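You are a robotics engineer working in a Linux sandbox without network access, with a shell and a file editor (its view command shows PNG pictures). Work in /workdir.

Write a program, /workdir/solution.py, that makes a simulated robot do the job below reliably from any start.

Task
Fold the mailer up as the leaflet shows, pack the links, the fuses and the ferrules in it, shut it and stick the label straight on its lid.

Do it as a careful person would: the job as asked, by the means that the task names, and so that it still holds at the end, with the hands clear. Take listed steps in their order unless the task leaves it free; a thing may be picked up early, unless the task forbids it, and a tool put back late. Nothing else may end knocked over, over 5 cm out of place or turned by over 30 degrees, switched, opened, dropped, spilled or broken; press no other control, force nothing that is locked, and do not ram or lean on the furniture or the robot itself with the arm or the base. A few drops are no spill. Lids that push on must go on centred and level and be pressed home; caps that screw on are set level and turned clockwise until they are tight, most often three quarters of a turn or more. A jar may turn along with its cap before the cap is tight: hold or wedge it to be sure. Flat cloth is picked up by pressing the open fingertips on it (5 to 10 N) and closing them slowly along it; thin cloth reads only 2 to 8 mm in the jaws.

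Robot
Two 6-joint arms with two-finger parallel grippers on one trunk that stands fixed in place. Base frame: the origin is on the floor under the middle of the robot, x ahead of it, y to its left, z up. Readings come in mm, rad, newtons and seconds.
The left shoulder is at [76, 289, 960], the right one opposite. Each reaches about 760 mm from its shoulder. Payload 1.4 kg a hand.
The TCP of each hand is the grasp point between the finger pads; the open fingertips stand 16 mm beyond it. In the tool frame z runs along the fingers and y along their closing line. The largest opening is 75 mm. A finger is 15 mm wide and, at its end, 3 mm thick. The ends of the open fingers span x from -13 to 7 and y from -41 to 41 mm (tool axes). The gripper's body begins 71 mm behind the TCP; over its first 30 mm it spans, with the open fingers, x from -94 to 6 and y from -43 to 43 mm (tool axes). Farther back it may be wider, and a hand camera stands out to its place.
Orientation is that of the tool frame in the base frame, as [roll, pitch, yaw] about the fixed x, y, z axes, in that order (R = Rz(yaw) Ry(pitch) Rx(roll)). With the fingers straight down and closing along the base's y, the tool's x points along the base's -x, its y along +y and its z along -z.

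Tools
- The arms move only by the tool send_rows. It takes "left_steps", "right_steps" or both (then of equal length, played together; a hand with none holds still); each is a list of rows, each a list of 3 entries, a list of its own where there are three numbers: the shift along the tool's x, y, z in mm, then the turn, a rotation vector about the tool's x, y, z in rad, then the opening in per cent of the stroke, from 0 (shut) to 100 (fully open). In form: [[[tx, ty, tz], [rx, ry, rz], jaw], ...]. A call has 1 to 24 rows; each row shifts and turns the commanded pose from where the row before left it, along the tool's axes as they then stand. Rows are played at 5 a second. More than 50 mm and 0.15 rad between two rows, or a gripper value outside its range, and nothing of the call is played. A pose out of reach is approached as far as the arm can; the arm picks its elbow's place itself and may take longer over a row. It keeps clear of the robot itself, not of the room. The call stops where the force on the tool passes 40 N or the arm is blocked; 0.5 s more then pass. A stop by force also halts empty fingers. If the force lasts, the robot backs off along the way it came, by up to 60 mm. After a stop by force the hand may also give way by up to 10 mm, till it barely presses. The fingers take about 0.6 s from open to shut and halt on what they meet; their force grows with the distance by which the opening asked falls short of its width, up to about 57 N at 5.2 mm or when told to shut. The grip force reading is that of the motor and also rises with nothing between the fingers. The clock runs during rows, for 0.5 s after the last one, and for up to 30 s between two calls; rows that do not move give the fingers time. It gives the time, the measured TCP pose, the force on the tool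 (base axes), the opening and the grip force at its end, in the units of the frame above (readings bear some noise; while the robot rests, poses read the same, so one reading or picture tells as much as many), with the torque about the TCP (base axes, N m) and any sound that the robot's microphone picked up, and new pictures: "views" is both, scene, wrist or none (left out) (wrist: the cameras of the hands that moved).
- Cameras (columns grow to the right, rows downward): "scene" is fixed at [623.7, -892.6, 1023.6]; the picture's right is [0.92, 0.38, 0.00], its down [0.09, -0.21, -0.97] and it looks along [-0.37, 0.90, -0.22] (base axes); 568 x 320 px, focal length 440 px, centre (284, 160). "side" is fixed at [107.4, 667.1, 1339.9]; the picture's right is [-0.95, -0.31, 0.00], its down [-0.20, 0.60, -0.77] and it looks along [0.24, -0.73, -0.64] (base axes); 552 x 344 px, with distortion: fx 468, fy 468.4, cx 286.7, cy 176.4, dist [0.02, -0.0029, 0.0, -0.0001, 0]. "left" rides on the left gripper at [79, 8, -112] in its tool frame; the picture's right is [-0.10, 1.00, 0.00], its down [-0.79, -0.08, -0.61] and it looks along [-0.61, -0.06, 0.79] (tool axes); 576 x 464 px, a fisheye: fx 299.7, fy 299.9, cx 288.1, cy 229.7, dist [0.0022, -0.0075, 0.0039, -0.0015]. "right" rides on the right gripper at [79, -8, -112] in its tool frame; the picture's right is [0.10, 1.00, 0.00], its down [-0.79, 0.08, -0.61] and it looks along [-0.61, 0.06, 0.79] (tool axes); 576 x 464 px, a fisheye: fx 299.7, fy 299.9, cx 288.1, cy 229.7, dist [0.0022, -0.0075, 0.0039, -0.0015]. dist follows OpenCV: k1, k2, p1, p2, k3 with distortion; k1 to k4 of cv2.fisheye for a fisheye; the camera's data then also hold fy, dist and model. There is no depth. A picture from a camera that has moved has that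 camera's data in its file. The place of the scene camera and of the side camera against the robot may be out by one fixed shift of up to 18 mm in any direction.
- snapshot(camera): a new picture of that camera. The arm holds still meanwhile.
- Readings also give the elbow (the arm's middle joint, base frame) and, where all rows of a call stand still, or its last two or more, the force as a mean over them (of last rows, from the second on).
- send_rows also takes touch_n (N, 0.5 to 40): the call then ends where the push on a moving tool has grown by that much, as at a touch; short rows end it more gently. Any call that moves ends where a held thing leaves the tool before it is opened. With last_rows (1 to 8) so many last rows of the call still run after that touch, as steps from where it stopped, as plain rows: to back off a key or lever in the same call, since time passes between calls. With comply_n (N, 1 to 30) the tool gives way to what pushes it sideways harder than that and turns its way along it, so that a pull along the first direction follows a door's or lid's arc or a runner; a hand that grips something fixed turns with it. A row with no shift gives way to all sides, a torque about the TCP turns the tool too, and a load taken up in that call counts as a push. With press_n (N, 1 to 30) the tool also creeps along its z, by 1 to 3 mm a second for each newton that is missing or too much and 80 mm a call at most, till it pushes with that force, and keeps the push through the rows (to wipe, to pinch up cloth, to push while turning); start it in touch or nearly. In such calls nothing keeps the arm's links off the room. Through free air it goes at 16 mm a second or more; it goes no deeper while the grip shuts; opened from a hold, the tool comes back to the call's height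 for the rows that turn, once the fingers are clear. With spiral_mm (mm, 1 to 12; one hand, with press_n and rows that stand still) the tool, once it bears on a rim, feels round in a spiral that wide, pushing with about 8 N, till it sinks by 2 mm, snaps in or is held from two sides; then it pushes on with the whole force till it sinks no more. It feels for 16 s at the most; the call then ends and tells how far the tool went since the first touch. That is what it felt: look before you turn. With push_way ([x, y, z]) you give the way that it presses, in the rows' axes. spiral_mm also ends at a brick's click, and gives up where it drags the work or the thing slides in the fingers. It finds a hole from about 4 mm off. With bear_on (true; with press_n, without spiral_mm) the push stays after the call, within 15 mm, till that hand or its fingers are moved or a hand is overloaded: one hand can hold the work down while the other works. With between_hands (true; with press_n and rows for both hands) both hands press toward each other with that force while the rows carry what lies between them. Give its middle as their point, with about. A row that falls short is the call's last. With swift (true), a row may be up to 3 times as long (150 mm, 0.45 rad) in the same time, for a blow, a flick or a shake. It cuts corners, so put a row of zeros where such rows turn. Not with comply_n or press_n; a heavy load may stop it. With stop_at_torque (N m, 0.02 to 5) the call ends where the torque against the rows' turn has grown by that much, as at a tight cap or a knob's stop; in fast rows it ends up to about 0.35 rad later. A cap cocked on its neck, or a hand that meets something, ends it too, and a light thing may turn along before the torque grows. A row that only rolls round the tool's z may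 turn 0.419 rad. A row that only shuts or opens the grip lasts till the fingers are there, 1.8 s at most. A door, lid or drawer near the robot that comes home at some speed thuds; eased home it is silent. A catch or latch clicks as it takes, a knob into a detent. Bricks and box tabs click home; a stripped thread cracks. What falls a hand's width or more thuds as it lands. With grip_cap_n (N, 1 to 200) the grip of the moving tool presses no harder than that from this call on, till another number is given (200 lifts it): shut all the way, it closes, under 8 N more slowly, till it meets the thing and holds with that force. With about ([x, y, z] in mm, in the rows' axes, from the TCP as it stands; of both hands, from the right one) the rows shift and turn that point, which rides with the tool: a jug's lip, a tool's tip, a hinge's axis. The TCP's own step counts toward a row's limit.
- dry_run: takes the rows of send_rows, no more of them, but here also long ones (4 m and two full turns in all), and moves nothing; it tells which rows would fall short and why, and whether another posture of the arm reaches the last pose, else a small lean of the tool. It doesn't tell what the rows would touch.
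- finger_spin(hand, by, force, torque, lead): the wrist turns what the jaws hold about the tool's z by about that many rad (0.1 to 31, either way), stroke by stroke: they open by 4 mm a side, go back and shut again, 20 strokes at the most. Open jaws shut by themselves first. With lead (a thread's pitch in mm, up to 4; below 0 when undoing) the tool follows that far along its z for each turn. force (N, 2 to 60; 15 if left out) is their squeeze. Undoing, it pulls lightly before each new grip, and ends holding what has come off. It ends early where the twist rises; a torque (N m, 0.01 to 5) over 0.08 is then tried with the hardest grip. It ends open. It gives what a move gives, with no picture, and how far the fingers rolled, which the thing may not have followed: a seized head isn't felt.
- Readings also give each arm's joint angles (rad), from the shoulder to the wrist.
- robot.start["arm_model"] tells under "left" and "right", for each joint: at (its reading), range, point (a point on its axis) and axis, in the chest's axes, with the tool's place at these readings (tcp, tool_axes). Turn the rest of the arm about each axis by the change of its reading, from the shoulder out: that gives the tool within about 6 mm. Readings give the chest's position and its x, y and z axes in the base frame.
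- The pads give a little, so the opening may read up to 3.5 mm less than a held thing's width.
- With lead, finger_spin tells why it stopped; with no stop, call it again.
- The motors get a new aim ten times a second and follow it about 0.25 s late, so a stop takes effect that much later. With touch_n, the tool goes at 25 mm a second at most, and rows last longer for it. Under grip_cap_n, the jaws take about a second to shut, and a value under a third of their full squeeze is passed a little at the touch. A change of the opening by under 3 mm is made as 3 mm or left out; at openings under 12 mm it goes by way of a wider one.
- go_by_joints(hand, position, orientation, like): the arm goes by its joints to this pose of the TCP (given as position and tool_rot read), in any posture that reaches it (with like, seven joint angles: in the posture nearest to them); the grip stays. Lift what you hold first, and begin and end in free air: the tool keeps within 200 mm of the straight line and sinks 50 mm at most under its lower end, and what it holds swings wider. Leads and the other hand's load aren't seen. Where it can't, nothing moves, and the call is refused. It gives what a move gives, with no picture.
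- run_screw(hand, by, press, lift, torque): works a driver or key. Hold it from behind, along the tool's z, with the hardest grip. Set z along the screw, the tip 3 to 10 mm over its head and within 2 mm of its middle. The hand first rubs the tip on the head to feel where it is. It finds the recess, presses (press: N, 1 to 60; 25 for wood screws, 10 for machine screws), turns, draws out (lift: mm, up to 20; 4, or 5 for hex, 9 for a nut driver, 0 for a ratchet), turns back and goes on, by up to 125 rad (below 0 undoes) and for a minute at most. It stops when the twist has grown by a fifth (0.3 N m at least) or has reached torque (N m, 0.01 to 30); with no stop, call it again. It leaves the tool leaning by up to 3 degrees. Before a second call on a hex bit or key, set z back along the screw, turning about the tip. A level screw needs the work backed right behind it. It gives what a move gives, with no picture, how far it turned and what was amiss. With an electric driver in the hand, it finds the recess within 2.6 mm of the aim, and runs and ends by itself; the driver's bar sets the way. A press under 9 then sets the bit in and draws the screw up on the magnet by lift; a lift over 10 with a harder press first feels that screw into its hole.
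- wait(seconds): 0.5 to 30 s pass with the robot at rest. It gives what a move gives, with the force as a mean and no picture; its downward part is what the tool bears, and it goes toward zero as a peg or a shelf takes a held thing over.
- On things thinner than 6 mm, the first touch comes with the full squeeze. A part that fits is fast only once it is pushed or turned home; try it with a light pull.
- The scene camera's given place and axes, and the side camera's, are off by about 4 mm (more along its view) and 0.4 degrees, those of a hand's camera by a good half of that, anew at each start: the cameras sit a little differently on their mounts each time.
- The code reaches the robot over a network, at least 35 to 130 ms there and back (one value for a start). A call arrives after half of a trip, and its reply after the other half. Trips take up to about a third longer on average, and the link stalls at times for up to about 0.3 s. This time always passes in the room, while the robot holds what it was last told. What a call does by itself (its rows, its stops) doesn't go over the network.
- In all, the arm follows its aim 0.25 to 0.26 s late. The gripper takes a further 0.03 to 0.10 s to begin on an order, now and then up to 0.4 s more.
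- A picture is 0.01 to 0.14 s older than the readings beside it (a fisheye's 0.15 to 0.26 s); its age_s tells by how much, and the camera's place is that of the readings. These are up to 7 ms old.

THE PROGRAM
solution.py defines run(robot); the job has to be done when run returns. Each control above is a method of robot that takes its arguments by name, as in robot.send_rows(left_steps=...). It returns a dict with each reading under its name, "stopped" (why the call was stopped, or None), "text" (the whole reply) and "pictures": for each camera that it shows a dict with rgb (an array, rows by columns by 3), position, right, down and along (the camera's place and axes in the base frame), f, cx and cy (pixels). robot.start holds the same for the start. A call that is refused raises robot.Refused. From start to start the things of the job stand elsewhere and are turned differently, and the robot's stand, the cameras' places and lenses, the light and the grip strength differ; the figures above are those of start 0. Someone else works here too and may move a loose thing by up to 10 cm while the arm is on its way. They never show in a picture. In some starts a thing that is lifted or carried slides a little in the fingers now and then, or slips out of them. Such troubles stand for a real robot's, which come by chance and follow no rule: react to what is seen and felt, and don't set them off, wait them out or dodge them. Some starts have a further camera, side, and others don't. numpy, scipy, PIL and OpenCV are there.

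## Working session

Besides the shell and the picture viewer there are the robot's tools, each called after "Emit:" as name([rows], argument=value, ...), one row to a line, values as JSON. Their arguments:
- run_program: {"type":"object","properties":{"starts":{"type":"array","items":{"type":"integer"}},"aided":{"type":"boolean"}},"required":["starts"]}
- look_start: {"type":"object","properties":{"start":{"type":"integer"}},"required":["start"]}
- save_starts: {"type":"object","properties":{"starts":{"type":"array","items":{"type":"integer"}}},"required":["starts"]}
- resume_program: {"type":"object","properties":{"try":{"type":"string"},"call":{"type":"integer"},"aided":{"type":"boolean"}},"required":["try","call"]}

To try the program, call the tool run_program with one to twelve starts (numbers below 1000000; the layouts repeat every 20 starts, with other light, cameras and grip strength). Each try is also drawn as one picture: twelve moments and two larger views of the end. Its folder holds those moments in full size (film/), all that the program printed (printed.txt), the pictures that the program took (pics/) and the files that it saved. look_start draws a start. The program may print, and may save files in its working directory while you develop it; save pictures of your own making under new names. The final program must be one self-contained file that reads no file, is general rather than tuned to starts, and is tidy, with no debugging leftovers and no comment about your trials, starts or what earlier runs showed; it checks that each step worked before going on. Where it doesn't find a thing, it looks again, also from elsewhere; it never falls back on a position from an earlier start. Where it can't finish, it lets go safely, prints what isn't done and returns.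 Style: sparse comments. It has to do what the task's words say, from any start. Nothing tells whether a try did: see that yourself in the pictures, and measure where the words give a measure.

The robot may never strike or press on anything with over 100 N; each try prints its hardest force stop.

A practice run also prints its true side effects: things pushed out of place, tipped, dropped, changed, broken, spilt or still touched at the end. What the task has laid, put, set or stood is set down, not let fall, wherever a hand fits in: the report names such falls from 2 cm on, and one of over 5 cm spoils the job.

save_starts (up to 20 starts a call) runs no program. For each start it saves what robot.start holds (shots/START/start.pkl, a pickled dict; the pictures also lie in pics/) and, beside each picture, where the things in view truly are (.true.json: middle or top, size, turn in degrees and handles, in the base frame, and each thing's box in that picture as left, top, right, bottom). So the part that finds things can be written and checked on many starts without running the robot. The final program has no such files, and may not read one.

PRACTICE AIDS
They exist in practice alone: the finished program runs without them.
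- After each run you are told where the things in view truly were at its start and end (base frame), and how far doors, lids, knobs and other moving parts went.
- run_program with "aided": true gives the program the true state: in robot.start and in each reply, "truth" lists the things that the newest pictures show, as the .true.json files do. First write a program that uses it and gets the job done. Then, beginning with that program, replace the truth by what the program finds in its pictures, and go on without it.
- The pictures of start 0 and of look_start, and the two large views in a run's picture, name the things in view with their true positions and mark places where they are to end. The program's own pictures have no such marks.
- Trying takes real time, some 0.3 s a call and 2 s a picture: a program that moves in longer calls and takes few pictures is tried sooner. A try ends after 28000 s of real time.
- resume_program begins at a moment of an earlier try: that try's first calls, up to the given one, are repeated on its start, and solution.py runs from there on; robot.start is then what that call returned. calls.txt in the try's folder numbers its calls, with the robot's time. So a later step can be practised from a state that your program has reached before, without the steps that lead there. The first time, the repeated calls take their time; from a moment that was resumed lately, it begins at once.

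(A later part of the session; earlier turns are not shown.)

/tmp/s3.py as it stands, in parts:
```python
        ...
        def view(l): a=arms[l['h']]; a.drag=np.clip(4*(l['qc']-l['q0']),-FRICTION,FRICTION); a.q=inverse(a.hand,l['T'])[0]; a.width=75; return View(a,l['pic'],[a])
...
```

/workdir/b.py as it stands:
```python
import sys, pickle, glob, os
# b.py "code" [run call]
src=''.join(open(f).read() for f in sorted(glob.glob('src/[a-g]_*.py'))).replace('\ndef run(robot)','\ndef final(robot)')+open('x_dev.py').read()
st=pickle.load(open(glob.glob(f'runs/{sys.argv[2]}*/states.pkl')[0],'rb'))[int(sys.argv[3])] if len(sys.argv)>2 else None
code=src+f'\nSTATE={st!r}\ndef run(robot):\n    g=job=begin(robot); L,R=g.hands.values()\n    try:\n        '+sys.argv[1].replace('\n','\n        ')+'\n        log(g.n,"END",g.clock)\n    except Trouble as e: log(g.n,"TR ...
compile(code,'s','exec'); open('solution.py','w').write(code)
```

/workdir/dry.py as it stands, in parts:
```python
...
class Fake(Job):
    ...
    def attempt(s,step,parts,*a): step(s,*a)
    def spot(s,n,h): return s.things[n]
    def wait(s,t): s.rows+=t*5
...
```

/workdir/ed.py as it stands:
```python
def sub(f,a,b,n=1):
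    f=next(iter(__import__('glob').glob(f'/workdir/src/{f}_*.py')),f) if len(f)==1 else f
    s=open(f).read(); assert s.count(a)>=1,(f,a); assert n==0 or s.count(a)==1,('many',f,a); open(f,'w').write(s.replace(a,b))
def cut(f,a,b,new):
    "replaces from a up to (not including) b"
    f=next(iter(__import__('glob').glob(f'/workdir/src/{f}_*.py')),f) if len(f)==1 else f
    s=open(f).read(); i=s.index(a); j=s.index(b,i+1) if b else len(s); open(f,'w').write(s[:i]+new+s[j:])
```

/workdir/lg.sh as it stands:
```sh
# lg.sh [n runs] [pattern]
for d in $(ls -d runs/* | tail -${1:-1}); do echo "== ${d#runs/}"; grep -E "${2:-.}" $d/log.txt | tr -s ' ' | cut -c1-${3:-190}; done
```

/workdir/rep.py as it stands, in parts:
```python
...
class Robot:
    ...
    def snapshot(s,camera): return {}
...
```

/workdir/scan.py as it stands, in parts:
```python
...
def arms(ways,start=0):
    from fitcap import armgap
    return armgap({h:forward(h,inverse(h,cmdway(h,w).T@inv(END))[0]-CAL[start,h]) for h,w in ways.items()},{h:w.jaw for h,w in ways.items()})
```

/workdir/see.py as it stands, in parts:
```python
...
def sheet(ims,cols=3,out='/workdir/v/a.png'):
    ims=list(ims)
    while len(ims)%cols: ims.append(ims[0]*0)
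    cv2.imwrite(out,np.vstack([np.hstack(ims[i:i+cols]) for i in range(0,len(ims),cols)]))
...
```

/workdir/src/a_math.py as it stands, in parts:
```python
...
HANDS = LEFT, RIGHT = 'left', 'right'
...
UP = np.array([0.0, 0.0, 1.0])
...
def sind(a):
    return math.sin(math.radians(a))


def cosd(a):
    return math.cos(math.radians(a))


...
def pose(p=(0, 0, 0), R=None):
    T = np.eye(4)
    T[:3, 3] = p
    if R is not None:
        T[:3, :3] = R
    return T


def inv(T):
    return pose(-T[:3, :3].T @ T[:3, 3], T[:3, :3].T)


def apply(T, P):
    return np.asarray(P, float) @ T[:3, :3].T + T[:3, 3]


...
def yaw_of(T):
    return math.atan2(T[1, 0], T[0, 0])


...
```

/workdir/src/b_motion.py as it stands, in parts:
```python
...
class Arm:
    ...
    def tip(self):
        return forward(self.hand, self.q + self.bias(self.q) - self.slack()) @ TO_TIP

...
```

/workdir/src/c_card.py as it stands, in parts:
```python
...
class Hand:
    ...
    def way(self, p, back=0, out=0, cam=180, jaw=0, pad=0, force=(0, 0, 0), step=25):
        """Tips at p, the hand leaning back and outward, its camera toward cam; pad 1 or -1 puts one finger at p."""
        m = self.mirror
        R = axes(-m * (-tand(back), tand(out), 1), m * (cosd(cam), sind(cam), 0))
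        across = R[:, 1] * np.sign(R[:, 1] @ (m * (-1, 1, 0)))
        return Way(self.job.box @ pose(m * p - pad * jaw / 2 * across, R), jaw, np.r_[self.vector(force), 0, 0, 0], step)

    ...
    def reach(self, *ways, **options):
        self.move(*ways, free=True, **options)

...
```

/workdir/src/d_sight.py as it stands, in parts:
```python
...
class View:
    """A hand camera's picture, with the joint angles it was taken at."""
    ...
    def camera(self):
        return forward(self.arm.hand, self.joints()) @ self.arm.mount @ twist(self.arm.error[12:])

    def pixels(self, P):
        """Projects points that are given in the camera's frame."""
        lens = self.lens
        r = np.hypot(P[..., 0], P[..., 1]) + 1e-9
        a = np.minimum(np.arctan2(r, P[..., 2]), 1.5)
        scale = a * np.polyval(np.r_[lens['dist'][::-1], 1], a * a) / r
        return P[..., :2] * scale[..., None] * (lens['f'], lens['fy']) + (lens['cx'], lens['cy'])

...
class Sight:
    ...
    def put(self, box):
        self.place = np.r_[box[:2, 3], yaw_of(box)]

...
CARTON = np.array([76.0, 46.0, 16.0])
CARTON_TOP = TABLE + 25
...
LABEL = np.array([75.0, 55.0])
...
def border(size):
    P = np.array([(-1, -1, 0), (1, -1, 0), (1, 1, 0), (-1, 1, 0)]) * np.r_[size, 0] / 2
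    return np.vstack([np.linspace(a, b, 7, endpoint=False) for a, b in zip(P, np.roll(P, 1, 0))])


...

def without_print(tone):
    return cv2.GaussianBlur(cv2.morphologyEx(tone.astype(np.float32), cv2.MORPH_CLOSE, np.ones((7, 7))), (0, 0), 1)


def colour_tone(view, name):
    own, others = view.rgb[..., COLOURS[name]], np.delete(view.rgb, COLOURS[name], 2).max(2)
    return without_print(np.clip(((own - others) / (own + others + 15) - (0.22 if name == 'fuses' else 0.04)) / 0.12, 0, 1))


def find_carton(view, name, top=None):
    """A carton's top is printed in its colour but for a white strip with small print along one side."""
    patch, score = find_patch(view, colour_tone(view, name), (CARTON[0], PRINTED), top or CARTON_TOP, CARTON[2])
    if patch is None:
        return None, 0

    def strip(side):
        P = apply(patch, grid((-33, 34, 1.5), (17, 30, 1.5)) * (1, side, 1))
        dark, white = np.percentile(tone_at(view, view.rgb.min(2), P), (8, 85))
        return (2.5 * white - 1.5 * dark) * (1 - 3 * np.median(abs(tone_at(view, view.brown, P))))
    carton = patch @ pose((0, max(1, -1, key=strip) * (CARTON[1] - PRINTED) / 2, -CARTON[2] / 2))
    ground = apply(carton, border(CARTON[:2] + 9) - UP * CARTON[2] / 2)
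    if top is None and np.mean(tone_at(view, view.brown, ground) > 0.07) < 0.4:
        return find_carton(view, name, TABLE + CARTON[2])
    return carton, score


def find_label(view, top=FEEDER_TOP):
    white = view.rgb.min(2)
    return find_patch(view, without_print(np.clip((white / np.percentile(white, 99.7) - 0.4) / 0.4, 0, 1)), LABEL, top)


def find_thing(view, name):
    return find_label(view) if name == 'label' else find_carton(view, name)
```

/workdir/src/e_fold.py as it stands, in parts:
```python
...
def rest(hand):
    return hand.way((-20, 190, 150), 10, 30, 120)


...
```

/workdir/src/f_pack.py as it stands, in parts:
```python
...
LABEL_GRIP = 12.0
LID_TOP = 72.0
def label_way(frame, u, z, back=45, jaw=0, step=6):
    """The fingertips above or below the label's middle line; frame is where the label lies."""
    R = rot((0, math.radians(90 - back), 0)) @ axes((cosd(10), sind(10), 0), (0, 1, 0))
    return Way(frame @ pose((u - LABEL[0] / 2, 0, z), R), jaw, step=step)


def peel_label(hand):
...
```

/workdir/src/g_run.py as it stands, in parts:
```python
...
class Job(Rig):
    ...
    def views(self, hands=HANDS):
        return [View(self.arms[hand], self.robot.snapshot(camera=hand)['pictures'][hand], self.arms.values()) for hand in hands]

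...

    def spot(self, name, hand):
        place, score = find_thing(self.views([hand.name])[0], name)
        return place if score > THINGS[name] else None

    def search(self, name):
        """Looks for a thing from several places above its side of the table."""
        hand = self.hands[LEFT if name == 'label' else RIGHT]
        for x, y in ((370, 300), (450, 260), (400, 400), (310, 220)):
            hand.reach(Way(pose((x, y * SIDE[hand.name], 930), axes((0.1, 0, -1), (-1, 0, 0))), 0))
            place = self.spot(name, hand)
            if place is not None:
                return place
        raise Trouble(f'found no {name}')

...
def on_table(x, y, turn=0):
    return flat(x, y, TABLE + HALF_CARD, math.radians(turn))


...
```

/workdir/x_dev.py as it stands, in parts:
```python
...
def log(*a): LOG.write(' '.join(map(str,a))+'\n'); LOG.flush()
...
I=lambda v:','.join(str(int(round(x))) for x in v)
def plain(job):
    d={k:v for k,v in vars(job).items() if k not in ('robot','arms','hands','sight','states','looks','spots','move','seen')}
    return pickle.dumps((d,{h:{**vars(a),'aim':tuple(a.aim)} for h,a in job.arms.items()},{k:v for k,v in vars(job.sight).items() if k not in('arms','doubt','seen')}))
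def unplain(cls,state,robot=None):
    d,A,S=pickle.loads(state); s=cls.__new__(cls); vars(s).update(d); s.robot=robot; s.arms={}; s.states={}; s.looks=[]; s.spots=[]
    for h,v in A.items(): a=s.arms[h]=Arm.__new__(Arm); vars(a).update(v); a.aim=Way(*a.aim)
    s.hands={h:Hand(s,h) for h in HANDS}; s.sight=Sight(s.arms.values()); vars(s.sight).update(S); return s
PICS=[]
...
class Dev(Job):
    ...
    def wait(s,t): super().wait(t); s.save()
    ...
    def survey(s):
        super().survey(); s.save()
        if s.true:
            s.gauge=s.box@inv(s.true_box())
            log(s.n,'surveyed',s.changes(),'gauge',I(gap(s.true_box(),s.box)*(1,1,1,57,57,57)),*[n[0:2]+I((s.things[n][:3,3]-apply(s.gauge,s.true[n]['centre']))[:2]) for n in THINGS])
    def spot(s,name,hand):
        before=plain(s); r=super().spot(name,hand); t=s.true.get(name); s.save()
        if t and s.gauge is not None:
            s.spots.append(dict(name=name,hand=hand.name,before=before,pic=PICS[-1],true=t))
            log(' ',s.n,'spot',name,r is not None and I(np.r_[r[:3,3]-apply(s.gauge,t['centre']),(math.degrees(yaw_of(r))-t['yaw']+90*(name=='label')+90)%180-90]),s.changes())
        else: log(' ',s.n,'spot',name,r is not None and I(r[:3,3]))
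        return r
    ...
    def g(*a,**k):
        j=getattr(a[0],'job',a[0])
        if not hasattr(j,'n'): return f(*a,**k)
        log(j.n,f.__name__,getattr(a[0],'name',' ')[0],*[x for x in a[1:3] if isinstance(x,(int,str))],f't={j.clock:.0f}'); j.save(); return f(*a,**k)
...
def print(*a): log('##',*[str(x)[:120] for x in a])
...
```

Emit:
resume_program(try="106_start6", call=221, aided=true)

```text
start 6: the program ran to its end; ended at 759 s after 180 calls; force stops 0; side effects: none; picture: runs/108_start6/film.png
truly, at the start (base frame, mm): mailer middle [301.0, 89.0, 721.0], turned -88.0 degrees; links middle [503.0, -129.0, 737.0], turned -11.0 degrees; mailer inside top [305.0, 89.0, 723.0], turned -88.0 degrees; fuses middle [489.0, -206.0, 737.0], turned -11.0 degrees; ferrules middle [475.0, -282.0, 737.0], turned -11.0 degrees; label middle [403.0, 416.0, 795.0], turned -91.0 degrees; mailer left back ear middle [383.0, 194.0, 721.0], turned to 0.0 degrees (shut 90.0, open 0.0); mailer left outer wall middle [297.0, 208.0, 721.0], turned to -0.0 degrees (shut 90.0, open 0.0); mailer left wall top middle [296.0, 247.0, 721.0], turned to -0.0 degrees (shut 90.0, open 0.0); mailer back wall middle [388.0, 92.0, 721.0], turned to -0.0 degrees (shut 90.0, open 0.0); mailer left inner wall middle [295.0, 285.0, 721.0], turned to -0.0 degrees (shut 90.0, open 0.0); mailer left lid wing middle [469.0, 192.0, 721.0], turned to 0.0 degrees (shut 90.0, open 0.0); mailer left front ear middle [212.0, 189.0, 721.0], turned to -0.0 degrees (shut 90.0, open 0.0); mailer lid middle [473.0, 94.0, 721.0], turned to -0.0 degrees (shut 90.0, open 0.0); mailer front wall middle [214.0, 87.0, 721.0], turned to 0.0 degrees (shut 90.0, open 0.0);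 mailer right back ear middle [389.0, -11.0, 721.0], turned to 0.0 degrees (shut 90.0, open 0.0)
truly, at the end (base frame, mm): mailer middle [371.0, -14.0, 721.0], turned -90.0 degrees; links middle [377.0, -16.0, 731.0], turned 2.0 degrees; mailer inside top [375.0, -14.0, 723.0], turned -90.0 degrees; fuses middle [380.0, -14.0, 747.0], turned -1.0 degrees; ferrules middle [377.0, -15.0, 763.0], turned 1.0 degrees; label middle [384.0, -35.0, 793.0], turned -90.0 degrees; mailer left wall top middle [371.0, 66.0, 792.0], turned to 94.3 degrees (shut 90.0, open 0.0); mailer right wall top middle [371.0, -94.0, 792.0], turned to 94.3 degrees (shut 90.0, open 0.0); mailer left outer wall middle [371.0, 69.0, 757.0], turned to 89.6 degrees (shut 90.0, open 0.0); mailer left lid wing middle [373.0, 57.0, 764.0], turned to 92.0 degrees (shut 90.0, open 0.0); mailer left inner wall middle [371.0, 62.0, 757.0], turned to 85.1 degrees (shut 90.0, open 0.0); mailer right outer wall middle [371.0, -98.0, 757.0], turned to 89.6 degrees (shut 90.0, open 0.0); mailer right lid wing middle [373.0, -85.0, 764.0], turned to 92.1 degrees (shut 90.0, open 0.0); mailer right inner wall middle [371.0, -91.0, 757.0], turned to 85.1 degrees (shut 90.0, open 0.0); spares board middle [482.0, -207.0, 724.0], turned -101.0 degrees; mailer lid middle [371.0, -14.0, 790.0], turned to 91.5 degrees (shut 90.0, open 0.0)
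truly, parts that move: mailer left back ear turns from 90 (shut) to 0 (open) degrees: 0 at the start, 0 to 89.5 on the way, 89.5 at the end; mailer left outer wall turns from 90 (shut) to 0 (open) degrees: -0 at the start, -0 to 89.6 on the way, 89.6 at the end; mailer left wall top turns from 90 (shut) to 0 (open) degrees: -0 at the start, -0 to 94.6 on the way, 94.3 at the end; mailer back wall turns from 90 (shut) to 0 (open) degrees: -0 at the start, -0 to 91.1 on the way, 91.1 at the end; mailer left inner wall turns from 90 (shut) to 0 (open) degrees: -0 at the start, -0 to 85.1 on the way, 85.1 at the end; mailer left lid wing turns from 90 (shut) to 0 (open) degrees: 0 at the start, 0 to 155.3 on the way, 92 at the end; mailer left front ear turns from 90 (shut) to 0 (open) degrees: -0 at the start, -0 to 89.5 on the way, 89.5 at the end; mailer lid turns from 90 (shut) to 0 (open) degrees: -0 at the start, -3.6 to 91.5 on the way, 91.5 at the end
```

```bash
cd /workdir && ./lg.sh 1 | grep -vE "look \| e-?[0-7],-?[0-4],-?[01]$"
```

```text
== 108_start6
221 slide r t=442
 224 look box377,68,-1,0 | e4,1,1
228 lies_inside r links t=454
232 pack r links t=456
 235 spot links 4,1,0,1 
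 237 spot links False 
 239 spot links 1,3,0,0 
 241 spot links 5,2,0,0 
 243 spot links 2,3,0,-1 
251 lies_inside r links t=486
 254 look links@5,-3,10,2,0 | e5,2,0
255 lies_inside r fuses t=487
259 pack r fuses t=488
 262 spot fuses 5,1,0,0 
 264 spot fuses -10,6,0,0 
 266 spot fuses 3,2,0,0 
 268 spot fuses 7,1,0,1 
 270 spot fuses -9,5,0,0 
 272 spot fuses 3,2,0,0 
 274 spot fuses 2,2,0,0 
 276 spot fuses 0,4,0,2 
284 lies_inside r fuses t=521
 287 look fuses@9,-1,26,-1,0 | e5,2,0
288 lies_inside r ferrules t=522
292 pack r ferrules t=523
 295 spot ferrules 4,-1,0,0 
 297 spot ferrules 6,1,0,0 
305 lies_inside r ferrules t=549
 308 look ferrules@6,-2,42,1,0 | e5,1,0 FIT0.28
311 grip_front_wall r t=556
 314 look | e6,0,0 FIT0.26
317 slide r t=564
 320 look box376,0,0,0 links@5,-3,10,2,0 fuses@9,-1,26,-1,0 ferrules@5,-2,42,1,0 | e6,-1,0 FIT0.23
324 grip_lid l t=575
 327 look | e6,1,0 FIT0.26
330 fold_tuck r t=583
 337 look box370,-1,-2,0 tuck=58 Lwing=4 links@6,-3,10,2,0 fuses@9,-1,26,-1,0 ferrules@7,-2,42,1,0 | e6,1,0 tuck-0(20)
338 fold_wing r t=597
 345 look Rwing=92 | e6,1,0 FIT0.25 Rwing-1(10)
349 grip_front_wall r t=629
 352 look Lwing=1 | e7,0,1 FIT0.26
355 fold_wing l t=637
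 362 look box374,-4,-1,0 Lwing=92 links@6,-3,10,2,0 fuses@10,-1,26,-1,0 ferrules@7,-1,42,2,0 | e6,0,1 FIT0.27 Lwing+1(11)
366 shut_lid r t=668
 369 look | e6,1,1 FIT0.26
 377 look box377,-13,0,0 back=91 lid=92 tuck=88 links@6,-2,10,2,0 fuses@10,0,26,-1,0 ferrules@7,-1,42,2,0 | e6,-2,1 lid-3(81) tuck+1(11)
379 peel_label l t=709
 381 spot label 2,5,0,0 
 383 spot label 2,5,0,-2 
386 lay_label l t=723
 400 look box371,-14,0,0 links@6,-2,10,2,0 fuses@9,0,26,-1,0 ferrules@6,-1,42,1,0 label@13,-21,72,-90,3 | e4,0,0
401 END 758.4
```

View /workdir/runs/108_start6/film.png

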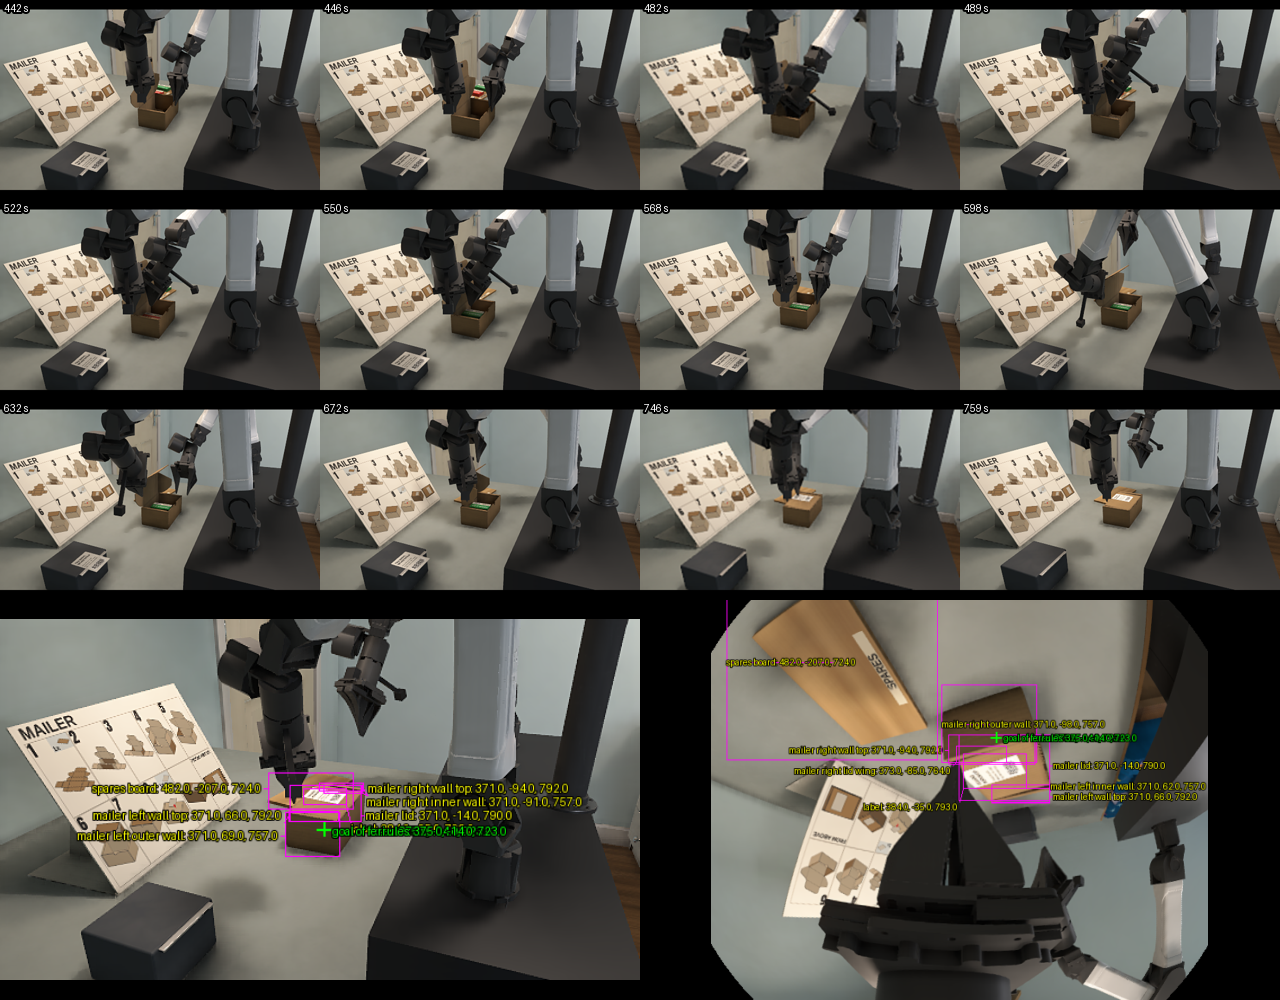

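```bash
cd /workdir && cat >> see.py <<'E'
def spots(run):
    for rec in pickle.load(open(run+'/spots.pkl','rb')):
        j=unplain(Dev,rec['before']); p=rec['pic']; p={**p,'rgb':cv2.imdecode(p['rgb'],1)}
        yield rec,j,View(j.arms[rec['hand']],p,j.arms.values())
def show(v,T=None,size=None,z=0):
    im=np.uint8(v.lens['rgb'][...,::-1]).copy()
    for c in cv2.findContours(np.uint8(v.free<5000),cv2.RETR_LIST,1)[0]: cv2.polylines(im,[c],True,(255,120,0))
    if T is not None: cv2.polylines(im,[np.int32(v.pixels(apply(inv(v.camera())@T,border(size)+UP*z))*8)],True,(0,255,255),1,cv2.LINE_AA,3)
    return im
E
cat > t.py <<'E'
from see import *
ims=[]
S=list(spots('runs/108_start6'))
for k in (1,4,6,9,15,16):
    rec,j,v=S[k]; pl,sc=find_thing(v,rec['name']); print(rec['name'],round(sc,2), pl is not None and pl[:3,3], rec['true']['centre'])
    ims.append(show(v,pl,*((LABEL,0) if rec['name']=='label' else (CARTON[:2],8)))[:300])
sheet(ims)
E
./r t.py
```

```text
links 0.64 [ 500.  -117.1  728. ] [500.0, -118.0, 737.0]
links 0.81 [ 503.  -117.2  737. ] [500.0, -118.0, 737.0]
fuses 0.77 [ 481.  -205.1  737. ] [490.0, -209.0, 737.0]
fuses 0.75 [ 481.5 -205.8  737. ] [490.0, -209.0, 737.0]
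label 0.91 [408.  419.5 795. ] [403.0, 416.0, 795.0]
label 0.79 [408. 419. 795.] [403.0, 416.0, 795.0]
```

View /workdir/v/a.png

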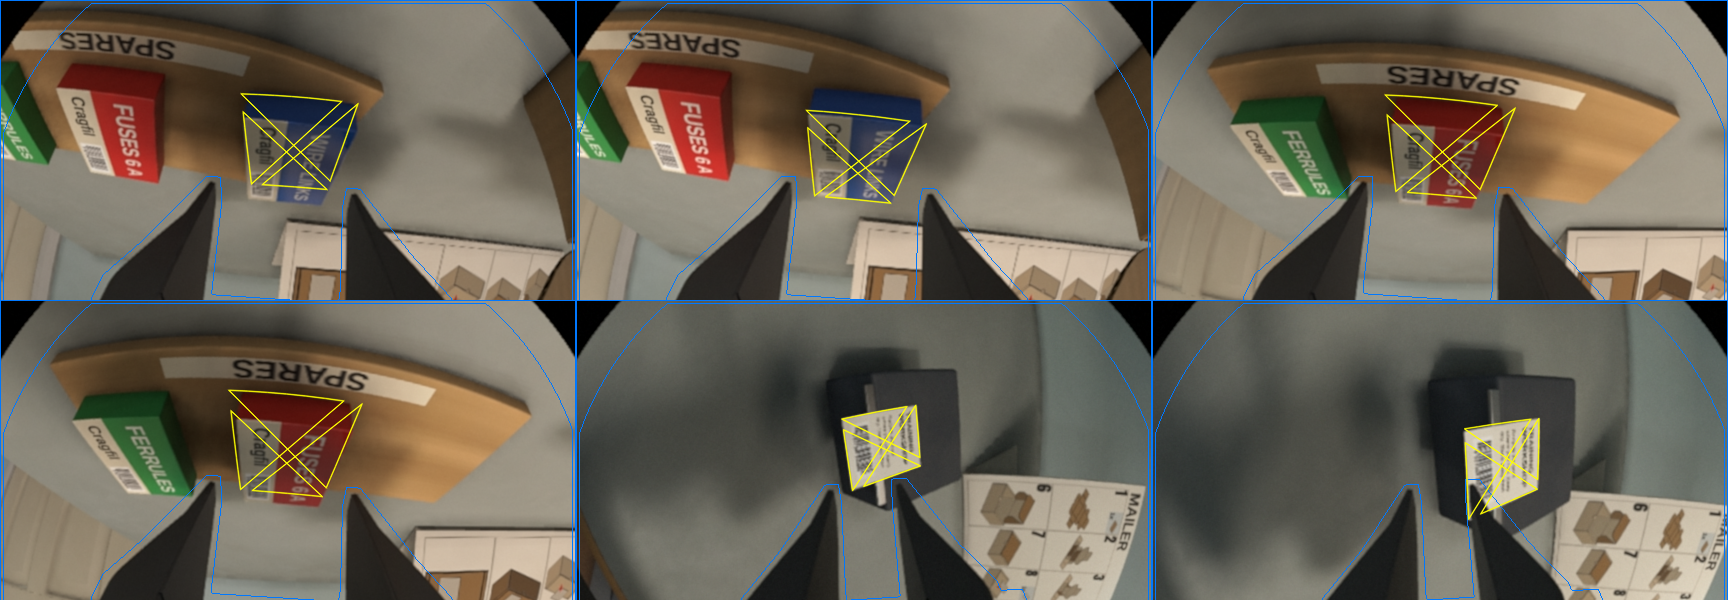

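```bash
cd /workdir && cat > t.py <<'E'
from ed import *
sub('d',"""def without_print(tone):
    return cv2.GaussianBlur(cv2.morphologyEx(tone.astype(np.float32), cv2.MORPH_CLOSE, np.ones((7, 7))), (0, 0), 1)
""","""def without_print(view, tone):
    size = 2 * int(np.clip(700 / (view.camera()[2, 3] - CARTON_TOP), 3, 8)) + 1
    return cv2.GaussianBlur(cv2.morphologyEx(tone.astype(np.float32), cv2.MORPH_CLOSE, np.ones((size, size))), (0, 0), 1)
""")
sub('d',"without_print(np.clip","without_print(view, np.clip",0)
E
./r t.py; cat > t.py <<'E'
from see import *
for run,n in (('108_start6',99),('106_start3',2)):
  for rec,j,v in list(spots('runs/'+run))[:n]:
    pl,sc=find_thing(v,rec['name']); print(rec['name'][:2],f'{v.camera()[2,3]-745:.0f}',round(sc,2), pl is not None and I(np.r_[pl[:3,3]-rec['true']['centre'],math.degrees(yaw_of(pl))-rec['true']['yaw']]),end=' | ')
E
./r t.py
```

```text
li 129 0.98 5,-1,0,0 | li 76 0.76 16,3,-9,1 | li 131 0.98 2,1,0,0 | li 132 0.98 6,-1,0,0 | li 76 0.94 3,0,0,-1 | fu 129 0.98 6,-1,0,0 | fu 75 0.96 5,1,0,0 | fu 131 0.99 3,0,0,1 | fu 131 0.98 8,-1,0,0 | fu 75 0.95 5,1,0,0 | fu 130 0.99 4,0,0,0 | fu 131 0.99 3,0,0,0 | fu 75 0.96 3,0,0,0 | fe 131 0.98 5,-3,0,0 | fe 74 0.96 6,-1,0,0 | la 233 0.91 5,4,0,90 | la 172 0.79 5,3,0,88 | li 132 0.97 -13,-1,0,1 | li 78 0.97 -14,-1,0,1 | 
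```

```bash
cd /workdir && cat > t.py <<'E'
from ed import *
sub('d',"> 0.07) < 0.4:","> 0.07) < 0.3:")
sub('d',"""def find_thing(view, name):
    return find_label(view) if name == 'label' else find_carton(view, name)""","""def find_thing(view, name, before=None):
    \"\"\"Where a thing's earlier pose is given, it is taken to lie as high as then.\"\"\"
    if name == 'label':
        return find_label(view)
    return find_carton(view, name, None if before is None else before[2, 3] + CARTON[2] / 2)""")
sub('g',"""    def spot(self, name, hand):
        place, score = find_thing(self.views([hand.name])[0], name)""","""    def spot(self, name, hand, before=None):
        place, score = find_thing(self.views([hand.name])[0], name, before)""")
sub('g',"""            place = self.spot(name, hand)
            if place is not None and norm""","""            place = self.spot(name, hand, before if stage else None)
            if place is not None and norm""")
sub('x_dev.py',"def spot(s,name,hand):\n        before=plain(s); r=super().spot(name,hand)","def spot(s,name,hand,*a):\n        before=plain(s); r=super().spot(name,hand,*a)")
sub('dry.py',"def spot(s,n,h)","def spot(s,n,h,*a)")
E
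./r t.py; python3 - <<'E'
import pickle; print([k for k in pickle.load(open('/workdir/runs/108_start6/states.pkl','rb')) if k>360])
E
python3 b.py "g.fix=0; peel_label(L); stepwise(g,'both'); g.look(); lay_label(L)" 108_start6 379; sed -n '375,403p' runs/108_start6/calls.txt | cut -c1-60
```

```text
[363, 364, 365, 366, 367, 370, 372, 373, 374, 375, 378, 379, 380, 381, 382, 383, 384, 385, 386, 388, 389, 390, 391, 392, 393, 394, 395, 396, 397, 398, 401]
375 705.5 s send_rows
376 705.6 s snapshot
377 705.7 s snapshot
378 706.4 s snapshot
379 709.0 s send_rows
380 712.0 s send_rows
381 712.1 s snapshot
382 713.7 s send_rows
383 713.8 s snapshot
384 715.2 s send_rows
385 718.8 s send_rows
386 722.6 s send_rows
387 728.0 s send_rows
388 731.6 s send_rows
389 734.8 s send_rows
390 737.5 s send_rows
391 739.5 s send_rows
392 741.9 s send_rows
393 745.5 s send_rows
394 748.5 s send_rows
395 751.5 s send_rows
396 754.5 s send_rows
397 756.4 s send_rows
398 758.4 s send_rows
399 758.5 s snapshot
400 758.6 s snapshot
401 758.8 s snapshot
```

Emit:
resume_program(try="108_start6", call=379, aided=true)

```text
start 6: the program ran to its end; ended at 715 s after 6 calls; force stops 2, the hardest at 44 N; side effects: mb label is still touched; picture: runs/109_start6/film.png
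truly, at the start (base frame, mm): mailer middle [301.0, 89.0, 721.0], turned -88.0 degrees; links middle [503.0, -129.0, 737.0], turned -11.0 degrees; mailer inside top [305.0, 89.0, 723.0], turned -88.0 degrees; fuses middle [489.0, -206.0, 737.0], turned -11.0 degrees; ferrules middle [475.0, -282.0, 737.0], turned -11.0 degrees; label middle [403.0, 416.0, 795.0], turned -91.0 degrees; mailer left back ear middle [383.0, 194.0, 721.0], turned to 0.0 degrees (shut 90.0, open 0.0); mailer left outer wall middle [297.0, 208.0, 721.0], turned to -0.0 degrees (shut 90.0, open 0.0); mailer left wall top middle [296.0, 247.0, 721.0], turned to -0.0 degrees (shut 90.0, open 0.0); mailer back wall middle [388.0, 92.0, 721.0], turned to -0.0 degrees (shut 90.0, open 0.0); mailer left inner wall middle [295.0, 285.0, 721.0], turned to -0.0 degrees (shut 90.0, open 0.0); mailer left lid wing middle [469.0, 192.0, 721.0], turned to 0.0 degrees (shut 90.0, open 0.0); mailer left front ear middle [212.0, 189.0, 721.0], turned to -0.0 degrees (shut 90.0, open 0.0); mailer lid middle [473.0, 94.0, 721.0], turned to -0.0 degrees (shut 90.0, open 0.0); mailer front wall middle [214.0, 87.0, 721.0], turned to 0.0 degrees (shut 90.0, open 0.0); mailer right back ear middle [389.0, -11.0, 721.0], turned to 0.0 degrees (shut 90.0, open 0.0)
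truly, at the end (base frame, mm): mailer middle [332.0, -19.0, 721.0], turned -64.0 degrees; links middle [344.0, -19.0, 731.0], turned 29.0 degrees; fuses middle [481.0, -203.0, 737.0], turned -4.0 degrees; ferrules middle [475.0, -285.0, 737.0], turned -11.0 degrees; label middle [414.0, 418.0, 805.0], turned -93.0 degrees; label feeder middle [449.0, 415.0, 757.0], turned -91.0 degrees; mailer left lid wing middle [331.0, 90.0, 842.0], turned to 1.5 degrees (shut 90.0, open 0.0); mailer left wall top middle [296.0, 53.0, 792.0], turned to 94.4 degrees (shut 90.0, open 0.0); mailer left outer wall middle [295.0, 56.0, 757.0], turned to 89.6 degrees (shut 90.0, open 0.0); mailer left inner wall middle [298.0, 50.0, 757.0], turned to 85.0 degrees (shut 90.0, open 0.0); mailer lid middle [375.0, 3.0, 842.0], turned to 1.5 degrees (shut 90.0, open 0.0); mailer back wall middle [377.0, 4.0, 757.0], turned to 91.0 degrees (shut 90.0, open 0.0); mailer tuck flap middle [371.0, 1.0, 924.0], turned to 1.0 degrees (shut 90.0, open 0.0); spares board middle [482.0, -207.0, 724.0], turned -101.0 degrees; mailer leaflet middle [710.0, 113.0, 853.0], turned -88.0 degrees
truly, parts that move: mailer left back ear turns from 90 (shut) to 0 (open) degrees: 0 at the start, 0 to 0 on the way, 0 at the end; mailer left outer wall turns from 90 (shut) to 0 (open) degrees: -0 at the start, -0 to 89.6 on the way, 89.6 at the end; mailer left wall top turns from 90 (shut) to 0 (open) degrees: -0 at the start, -0 to 94.6 on the way, 94.4 at the end; mailer back wall turns from 90 (shut) to 0 (open) degrees: -0 at the start, -0 to 91 on the way, 91 at the end; mailer left inner wall turns from 90 (shut) to 0 (open) degrees: -0 at the start, -0 to 85 on the way, 85 at the end; mailer left lid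 wing turns from 90 (shut) to 0 (open) degrees: 0 at the start, -4.1 to 1.5 on the way, 1.5 at the end; mailer left front ear turns from 90 (shut) to 0 (open) degrees: -0 at the start, -0 to -0 on the way, -0 at the end; mailer lid turns from 90 (shut) to 0 (open) degrees: -0 at the start, -0.2 to 4.8 on the way, 1.5 at the end
```

```bash
cd /workdir && ./lg.sh 1 | sed -E 's/(links|fuses|ferrules)@[-0-9,]+//g'; ls runs/109*/pics | grep png | tr '\n' ' ' | cut -c1-600
```

```text
== 109_start6
379 peel_label l t=709
 381 spot label 1,5,0,0 box332,-19,26,0 lid=2 tuck=1 Lwing=2   
 383 spot label 1,5,0,-1 
 ! 385 stopped in row 8 (left hand): the force on the tool passed its limit at 43 N (the readings are from after the 
385 TROUBLE stopped in row 8 (left hand): the force on the tool passed its limit at 43 N (the readings are from after the stop); the commanded pose is now the mea
429_left.png 431_left.png 
```

```bash
cd /workdir && cat >> x_dev.py <<'E'
def snap(g,tag,hands=HANDS):
    before=plain(g); g.views(hands)
    if g.true: g.robot.snapshot(camera='scene')
    for h,p in zip(hands,PICS[-len(hands):]): g.spots.append(dict(name=tag,hand=h,before=before,pic=p,true=copy.deepcopy(g.true.get('label'))))
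    t=g.true.get('label')
    if t: log(' ',g.n,'snap',tag,'label-tip',I(inv(g.box)[:3,:3]@(apply(g.gauge,t['centre'])-g.arms[LEFT].tip()[:3,3])),'yaw',t['yaw'],'tilt',t['tilt'],f'w{g.arms[LEFT].width:.1f}')
E
cat > t.py <<'E'
import subprocess
code='''g.survey(); g.sight.put(on_table(385,0)); R.reach(R.way((30, 215, 160), 0, 35, 120)); L.reach(rest(L))
peel_label(L); snap(g,'peeled',[LEFT])
goal = g.box @ pose((1, -20, LID_TOP)); free = LABEL[0] - LABEL_GRIP
L.reach(label_way(goal, LABEL[0] - free * cosd(47), free * sind(47) + 14, step=12)); snap(g,'hover')
g.wait(5); snap(g,'later',[LEFT])'''
subprocess.run(['python3','b.py',code])
E
./r t.py
```

```text
(no output)
```

Emit:
run_program(starts=[21,42,69], aided=true)

```text
start 21: the program ran to its end; ended at 47 s after 31 calls; force stops 0; side effects: mb label is still touched; picture: runs/110_start21/film.png
truly, at the start (base frame, mm): mailer middle [307.0, -41.0, 721.0], turned -77.0 degrees; links middle [493.0, -207.0, 737.0], turned -4.0 degrees; mailer inside top [311.0, -40.0, 723.0], turned -77.0 degrees; fuses middle [488.0, -284.0, 737.0], turned -4.0 degrees; ferrules middle [482.0, -362.0, 737.0], turned -4.0 degrees; label middle [393.0, 342.0, 795.0], turned -90.0 degrees; mailer left outer wall middle [279.0, 74.0, 721.0], turned to -0.0 degrees (shut 90.0, open 0.0); mailer left front ear middle [200.0, 39.0, 721.0], turned to -0.0 degrees (shut 90.0, open 0.0); mailer right wall top middle [343.0, -195.0, 721.0], turned to -0.0 degrees (shut 90.0, open 0.0); mailer right inner wall middle [352.0, -232.0, 721.0], turned to -0.0 degrees (shut 90.0, open 0.0); mailer left wall top middle [270.0, 112.0, 721.0], turned to -0.0 degrees (shut 90.0, open 0.0); mailer right outer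 wall middle [334.0, -157.0, 721.0], turned to -0.0 degrees (shut 90.0, open 0.0); mailer front wall middle [222.0, -62.0, 721.0], turned to 0.0 degrees (shut 90.0, open 0.0); mailer left back ear middle [366.0, 78.0, 721.0], turned to 0.0 degrees (shut 90.0, open 0.0); mailer left inner wall middle [261.0, 149.0, 721.0], turned to -0.0 degrees (shut 90.0, open 0.0); mailer right front ear middle [247.0, -161.0, 721.0], turned to -0.0 degrees (shut 90.0, open 0.0)
truly, at the end (base frame, mm): mailer middle [307.0, -41.0, 721.0], turned -77.0 degrees; links middle [493.0, -207.0, 737.0], turned -4.0 degrees; mailer inside top [311.0, -40.0, 723.0], turned -77.0 degrees; fuses middle [488.0, -284.0, 737.0], turned -4.0 degrees; ferrules middle [482.0, -362.0, 737.0], turned -4.0 degrees; label middle [392.0, -23.0, 831.0], turned -90.0 degrees; mailer back wall middle [391.0, -21.0, 721.0], turned to -0.0 degrees (shut 90.0, open 0.0); mailer left back ear middle [366.0, 78.0, 721.0], turned to 0.0 degrees (shut 90.0, open 0.0); mailer right back ear middle [414.0, -121.0, 721.0], turned to 0.0 degrees (shut 90.0, open 0.0); mailer lid middle [474.0, -1.0, 721.0], turned to -0.0 degrees (shut 90.0, open 0.0); mailer right inner wall middle [352.0, -232.0, 721.0], turned to -0.0 degrees (shut 90.0, open 0.0); mailer right wall top middle [343.0, -195.0, 721.0], turned to -0.0 degrees (shut 90.0, open 0.0); mailer left outer wall middle [279.0, 74.0, 721.0], turned to -0.0 degrees (shut 90.0, open 0.0); spares board middle [480.0, -284.0, 724.0], turned -94.0 degrees; mailer right outer wall middle [334.0, -157.0, 721.0], turned to -0.0 degrees (shut 90.0, open 0.0); mailer front wall middle [222.0, -62.0, 721.0], turned to 0.0 degrees (shut 90.0, open 0.0)
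truly, parts that move: mailer left outer wall turns from 90 (shut) to 0 (open) degrees: -0 at the start, -0 to -0 on the way, -0 at the end; mailer left front ear turns from 90 (shut) to 0 (open) degrees: -0 at the start, -0 to -0 on the way, -0 at the end; mailer right wall top turns from 90 (shut) to 0 (open) degrees: -0 at the start, -0 to -0 on the way, -0 at the end; mailer right inner wall turns from 90 (shut) to 0 (open) degrees: -0 at the start, -0 to -0 on the way, -0 at the end; mailer left wall top turns from 90 (shut) to 0 (open) degrees: -0 at the start, -0 to -0 on the way, -0 at the end; mailer right outer wall turns from 90 (shut) to 0 (open) degrees: -0 at the start, -0 to -0 on the way, -0 at the end; mailer front wall turns from 90 (shut) to 0 (open) degrees: 0 at the start, 0 to 0 on the way, 0 at the end; mailer left back ear turns from 90 (shut) to 0 (open) degrees: 0 at the start, 0 to 0 on the way, 0 at the end

start 42: the program ran to its end; ended at 48 s after 31 calls; force stops 0; side effects: mb label is still touched; picture: runs/110_start42/film.png
truly, at the start (base frame, mm): mailer middle [270.0, -45.0, 721.0], turned -112.0 degrees; links middle [463.0, -273.0, 737.0], turned 3.0 degrees; mailer inside top [273.0, -46.0, 723.0], turned -112.0 degrees; fuses middle [467.0, -351.0, 737.0], turned 3.0 degrees; ferrules middle [470.0, -429.0, 737.0], turned 3.0 degrees; label middle [396.0, 298.0, 795.0], turned -91.0 degrees; mailer left outer wall middle [314.0, 66.0, 721.0], turned to -0.0 degrees (shut 90.0, open 0.0); mailer left front ear middle [228.0, 82.0, 721.0], turned to -0.0 degrees (shut 90.0, open 0.0); mailer front wall middle [189.0, -13.0, 721.0], turned to 0.0 degrees (shut 90.0, open 0.0); mailer left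 wall top middle [328.0, 102.0, 721.0], turned to -0.0 degrees (shut 90.0, open 0.0); mailer left back ear middle [387.0, 19.0, 721.0], turned to 0.0 degrees (shut 90.0, open 0.0); mailer back wall middle [351.0, -77.0, 721.0], turned to -0.0 degrees (shut 90.0, open 0.0); mailer left inner wall middle [342.0, 137.0, 721.0], turned to -0.0 degrees (shut 90.0, open 0.0); mailer right front ear middle [152.0, -109.0, 721.0], turned to -0.0 degrees (shut 90.0, open 0.0); mailer right outer wall middle [226.0, -156.0, 721.0], turned to -0.0 degrees (shut 90.0, open 0.0); mailer left lid wing middle [466.0, -18.0, 721.0], turned to 0.0 degrees (shut 90.0, open 0.0)
truly, at the end (base frame, mm): mailer middle [270.0, -45.0, 721.0], turned -112.0 degrees; links middle [463.0, -273.0, 737.0], turned 3.0 degrees; mailer inside top [273.0, -46.0, 723.0], turned -112.0 degrees; fuses middle [467.0, -351.0, 737.0], turned 3.0 degrees; ferrules middle [470.0, -429.0, 737.0], turned 3.0 degrees; label middle [396.0, -19.0, 831.0], turned -89.0 degrees; mailer left back ear middle [387.0, 19.0, 721.0], turned to 0.0 degrees (shut 90.0, open 0.0); mailer back wall middle [351.0, -77.0, 721.0], turned to -0.0 degrees (shut 90.0, open 0.0); mailer left lid wing middle [466.0, -18.0, 721.0], turned to 0.0 degrees (shut 90.0, open 0.0); mailer left outer wall middle [314.0, 66.0, 721.0], turned to -0.0 degrees (shut 90.0, open 0.0); mailer lid middle [430.0, -109.0, 721.0], turned to -0.0 degrees (shut 90.0, open 0.0); mailer right lid wing middle [393.0, -200.0, 721.0], turned to 0.0 degrees (shut 90.0, open 0.0); mailer left wall top middle [328.0, 102.0, 721.0], turned to -0.0 degrees (shut 90.0, open 0.0); mailer right back ear middle [311.0, -172.0, 721.0], turned to 0.0 degrees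 (shut 90.0, open 0.0); mailer tuck flap middle [506.0, -139.0, 721.0], turned to 0.0 degrees (shut 90.0, open 0.0); mailer left inner wall middle [342.0, 137.0, 721.0], turned to -0.0 degrees (shut 90.0, open 0.0)
truly, parts that move: mailer left outer wall turns from 90 (shut) to 0 (open) degrees: -0 at the start, -0 to -0 on the way, -0 at the end; mailer left front ear turns from 90 (shut) to 0 (open) degrees: -0 at the start, -0 to -0 on the way, -0 at the end; mailer front wall turns from 90 (shut) to 0 (open) degrees: 0 at the start, 0 to 0 on the way, 0 at the end; mailer left wall top turns from 90 (shut) to 0 (open) degrees: -0 at the start, -0 to -0 on the way, -0 at the end; mailer left back ear turns from 90 (shut) to 0 (open) degrees: 0 at the start, 0 to 0 on the way, 0 at the end; mailer back wall turns from 90 (shut) to 0 (open) degrees: -0 at the start, -0 to -0 on the way, -0 at the end; mailer left inner wall turns from 90 (shut) to 0 (open) degrees: -0 at the start, -0 to -0 on the way, -0 at the end; mailer right front ear turns from 90 (shut) to 0 (open) degrees: -0 at the start, -0 to -0 on the way, -0 at the end

start 69: the program ran to its end; ended at 50 s after 31 calls; force stops 0; side effects: mb label is still touched; picture: runs/110_start69/film.png
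truly, at the start (base frame, mm): mailer middle [366.0, -40.0, 721.0], turned -69.0 degrees; links middle [618.0, -279.0, 737.0], turned -8.0 degrees; mailer inside top [370.0, -39.0, 723.0], turned -69.0 degrees; fuses middle [607.0, -356.0, 737.0], turned -8.0 degrees; ferrules middle [595.0, -434.0, 737.0], turned -8.0 degrees; label middle [498.0, 264.0, 795.0], turned -92.0 degrees; label feeder middle [543.0, 262.0, 757.0], turned -92.0 degrees; mailer left inner wall middle [295.0, 142.0, 721.0], turned to 0.0 degrees (shut 90.0, open 0.0); mailer left wall top middle [309.0, 107.0, 721.0], turned to 0.0 degrees (shut 90.0, open 0.0); mailer left lid wing middle [491.0, 113.0, 721.0], turned to -0.0 degrees (shut 90.0, open 0.0); mailer left back ear middle [409.0, 86.0, 721.0], turned to 0.0 degrees (shut 90.0, open 0.0); mailer left outer wall middle [323.0, 70.0, 721.0], turned to -0.0 degrees (shut 90.0, open 0.0)
truly, at the end (base frame, mm): mailer middle [366.0, -40.0, 721.0], turned -69.0 degrees; links middle [618.0, -279.0, 737.0], turned -8.0 degrees; mailer inside top [370.0, -39.0, 723.0], turned -69.0 degrees; fuses middle [607.0, -356.0, 737.0], turned -8.0 degrees; ferrules middle [595.0, -434.0, 737.0], turned -8.0 degrees; label middle [393.0, -24.0, 835.0], turned -91.0 degrees; mailer back wall middle [447.0, -9.0, 721.0], turned to 0.0 degrees (shut 90.0, open 0.0); mailer front wall middle [285.0, -72.0, 721.0], turned to 0.0 degrees (shut 90.0, open 0.0); mailer right inner wall middle [437.0, -223.0, 721.0], turned to -0.0 degrees (shut 90.0, open 0.0); mailer right wall top middle [423.0, -188.0, 721.0], turned to -0.0 degrees (shut 90.0, open 0.0); mailer left outer wall middle [323.0, 70.0, 721.0], turned to -0.0 degrees (shut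 90.0, open 0.0); mailer left back ear middle [409.0, 86.0, 721.0], turned to 0.0 degrees (shut 90.0, open 0.0); mailer right outer wall middle [409.0, -151.0, 721.0], turned to -0.0 degrees (shut 90.0, open 0.0); mailer left front ear middle [249.0, 24.0, 721.0], turned to -0.0 degrees (shut 90.0, open 0.0); mailer left wall top middle [309.0, 107.0, 721.0], turned to 0.0 degrees (shut 90.0, open 0.0); mailer right front ear middle [324.0, -167.0, 721.0], turned to -0.0 degrees (shut 90.0, open 0.0)
truly, parts that move: mailer left inner wall turns from 90 (shut) to 0 (open) degrees: 0 at the start, 0 to 0 on the way, 0 at the end; mailer left wall top turns from 90 (shut) to 0 (open) degrees: 0 at the start, 0 to 0 on the way, 0 at the end; mailer left lid wing turns from 90 (shut) to 0 (open) degrees: -0 at the start, -0 to -0 on the way, -0 at the end; mailer left back ear turns from 90 (shut) to 0 (open) degrees: 0 at the start, 0 to 0 on the way, 0 at the end; mailer left outer wall turns from 90 (shut) to 0 (open) degrees: -0 at the start, -0 to -0 on the way, -0 at the end; mailer right front ear turns from 90 (shut) to 0 (open) degrees: -0 at the start, -0 to -0 on the way, -0 at the end; mailer right outer wall turns from 90 (shut) to 0 (open) degrees: -0 at the start, -0 to -0 on the way, -0 at the end; mailer front wall turns from 90 (shut) to 0 (open) degrees: 0 at the start, 0 to 0 on the way, 0 at the end
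```

```bash
cd /workdir && ./lg.sh 3; cat > t.py <<'E'
from see import *
ims=[]
for run in sorted(glob.glob('runs/110*')):
    ims+=[show(v)[30:330,60:516] for rec,j,v in spots(run) if rec['name'] in ('peeled','hover','later')]
sheet(ims,4)
E
./r t.py
```

```text
== 110_start21
12 surveyed box307,-41,13,0 gauge 5,-1,0,0,0,1 li-1,-1 fu-4,-2 fe-4,-1 la2,-5
14 peel_label l t=20
 16 spot label 0,2,0,1 
 18 spot label 1,2,0,1 
 23 snap peeled label-tip 13,-3,-16 yaw -89.0 tilt 54 w0.4
 28 snap hover label-tip 18,0,-23 yaw -90.0 tilt 48 w0.4
 31 snap later label-tip 18,-1,-24 yaw -90.0 tilt 48 w0.4
31 END 46.4
== 110_start42
12 surveyed box270,-45,-22,0 gauge -2,2,0,0,0,0 li-2,-2 fu-3,-1 fe-3,0 la1,0
14 peel_label l t=21
 16 spot label -1,-1,0,0 
 18 spot label -1,-3,0,-2 
 23 snap peeled label-tip 14,0,-20 yaw -92.0 tilt 55 w0.3
 28 snap hover label-tip 13,3,-23 yaw -89.0 tilt 48 w0.3
 31 snap later label-tip 13,3,-23 yaw -89.0 tilt 48 w0.3
31 END 47.4
== 110_start69
12 surveyed box366,-40,21,0 gauge 3,1,0,0,0,1 li-10,48 fu-12,42 fe-17,41 la0,1
14 peel_label l t=24
 16 spot label 1,2,0,1 
 18 spot label -1,3,0,0 
 23 snap peeled label-tip 16,-4,-17 yaw -92.0 tilt 48 w0.3
 28 snap hover label-tip 16,-2,-19 yaw -91.0 tilt 49 w0.3
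 31 snap later label-tip 16,-3,-20 yaw -91.0 tilt 49 w0.3
31 END 50.2
```

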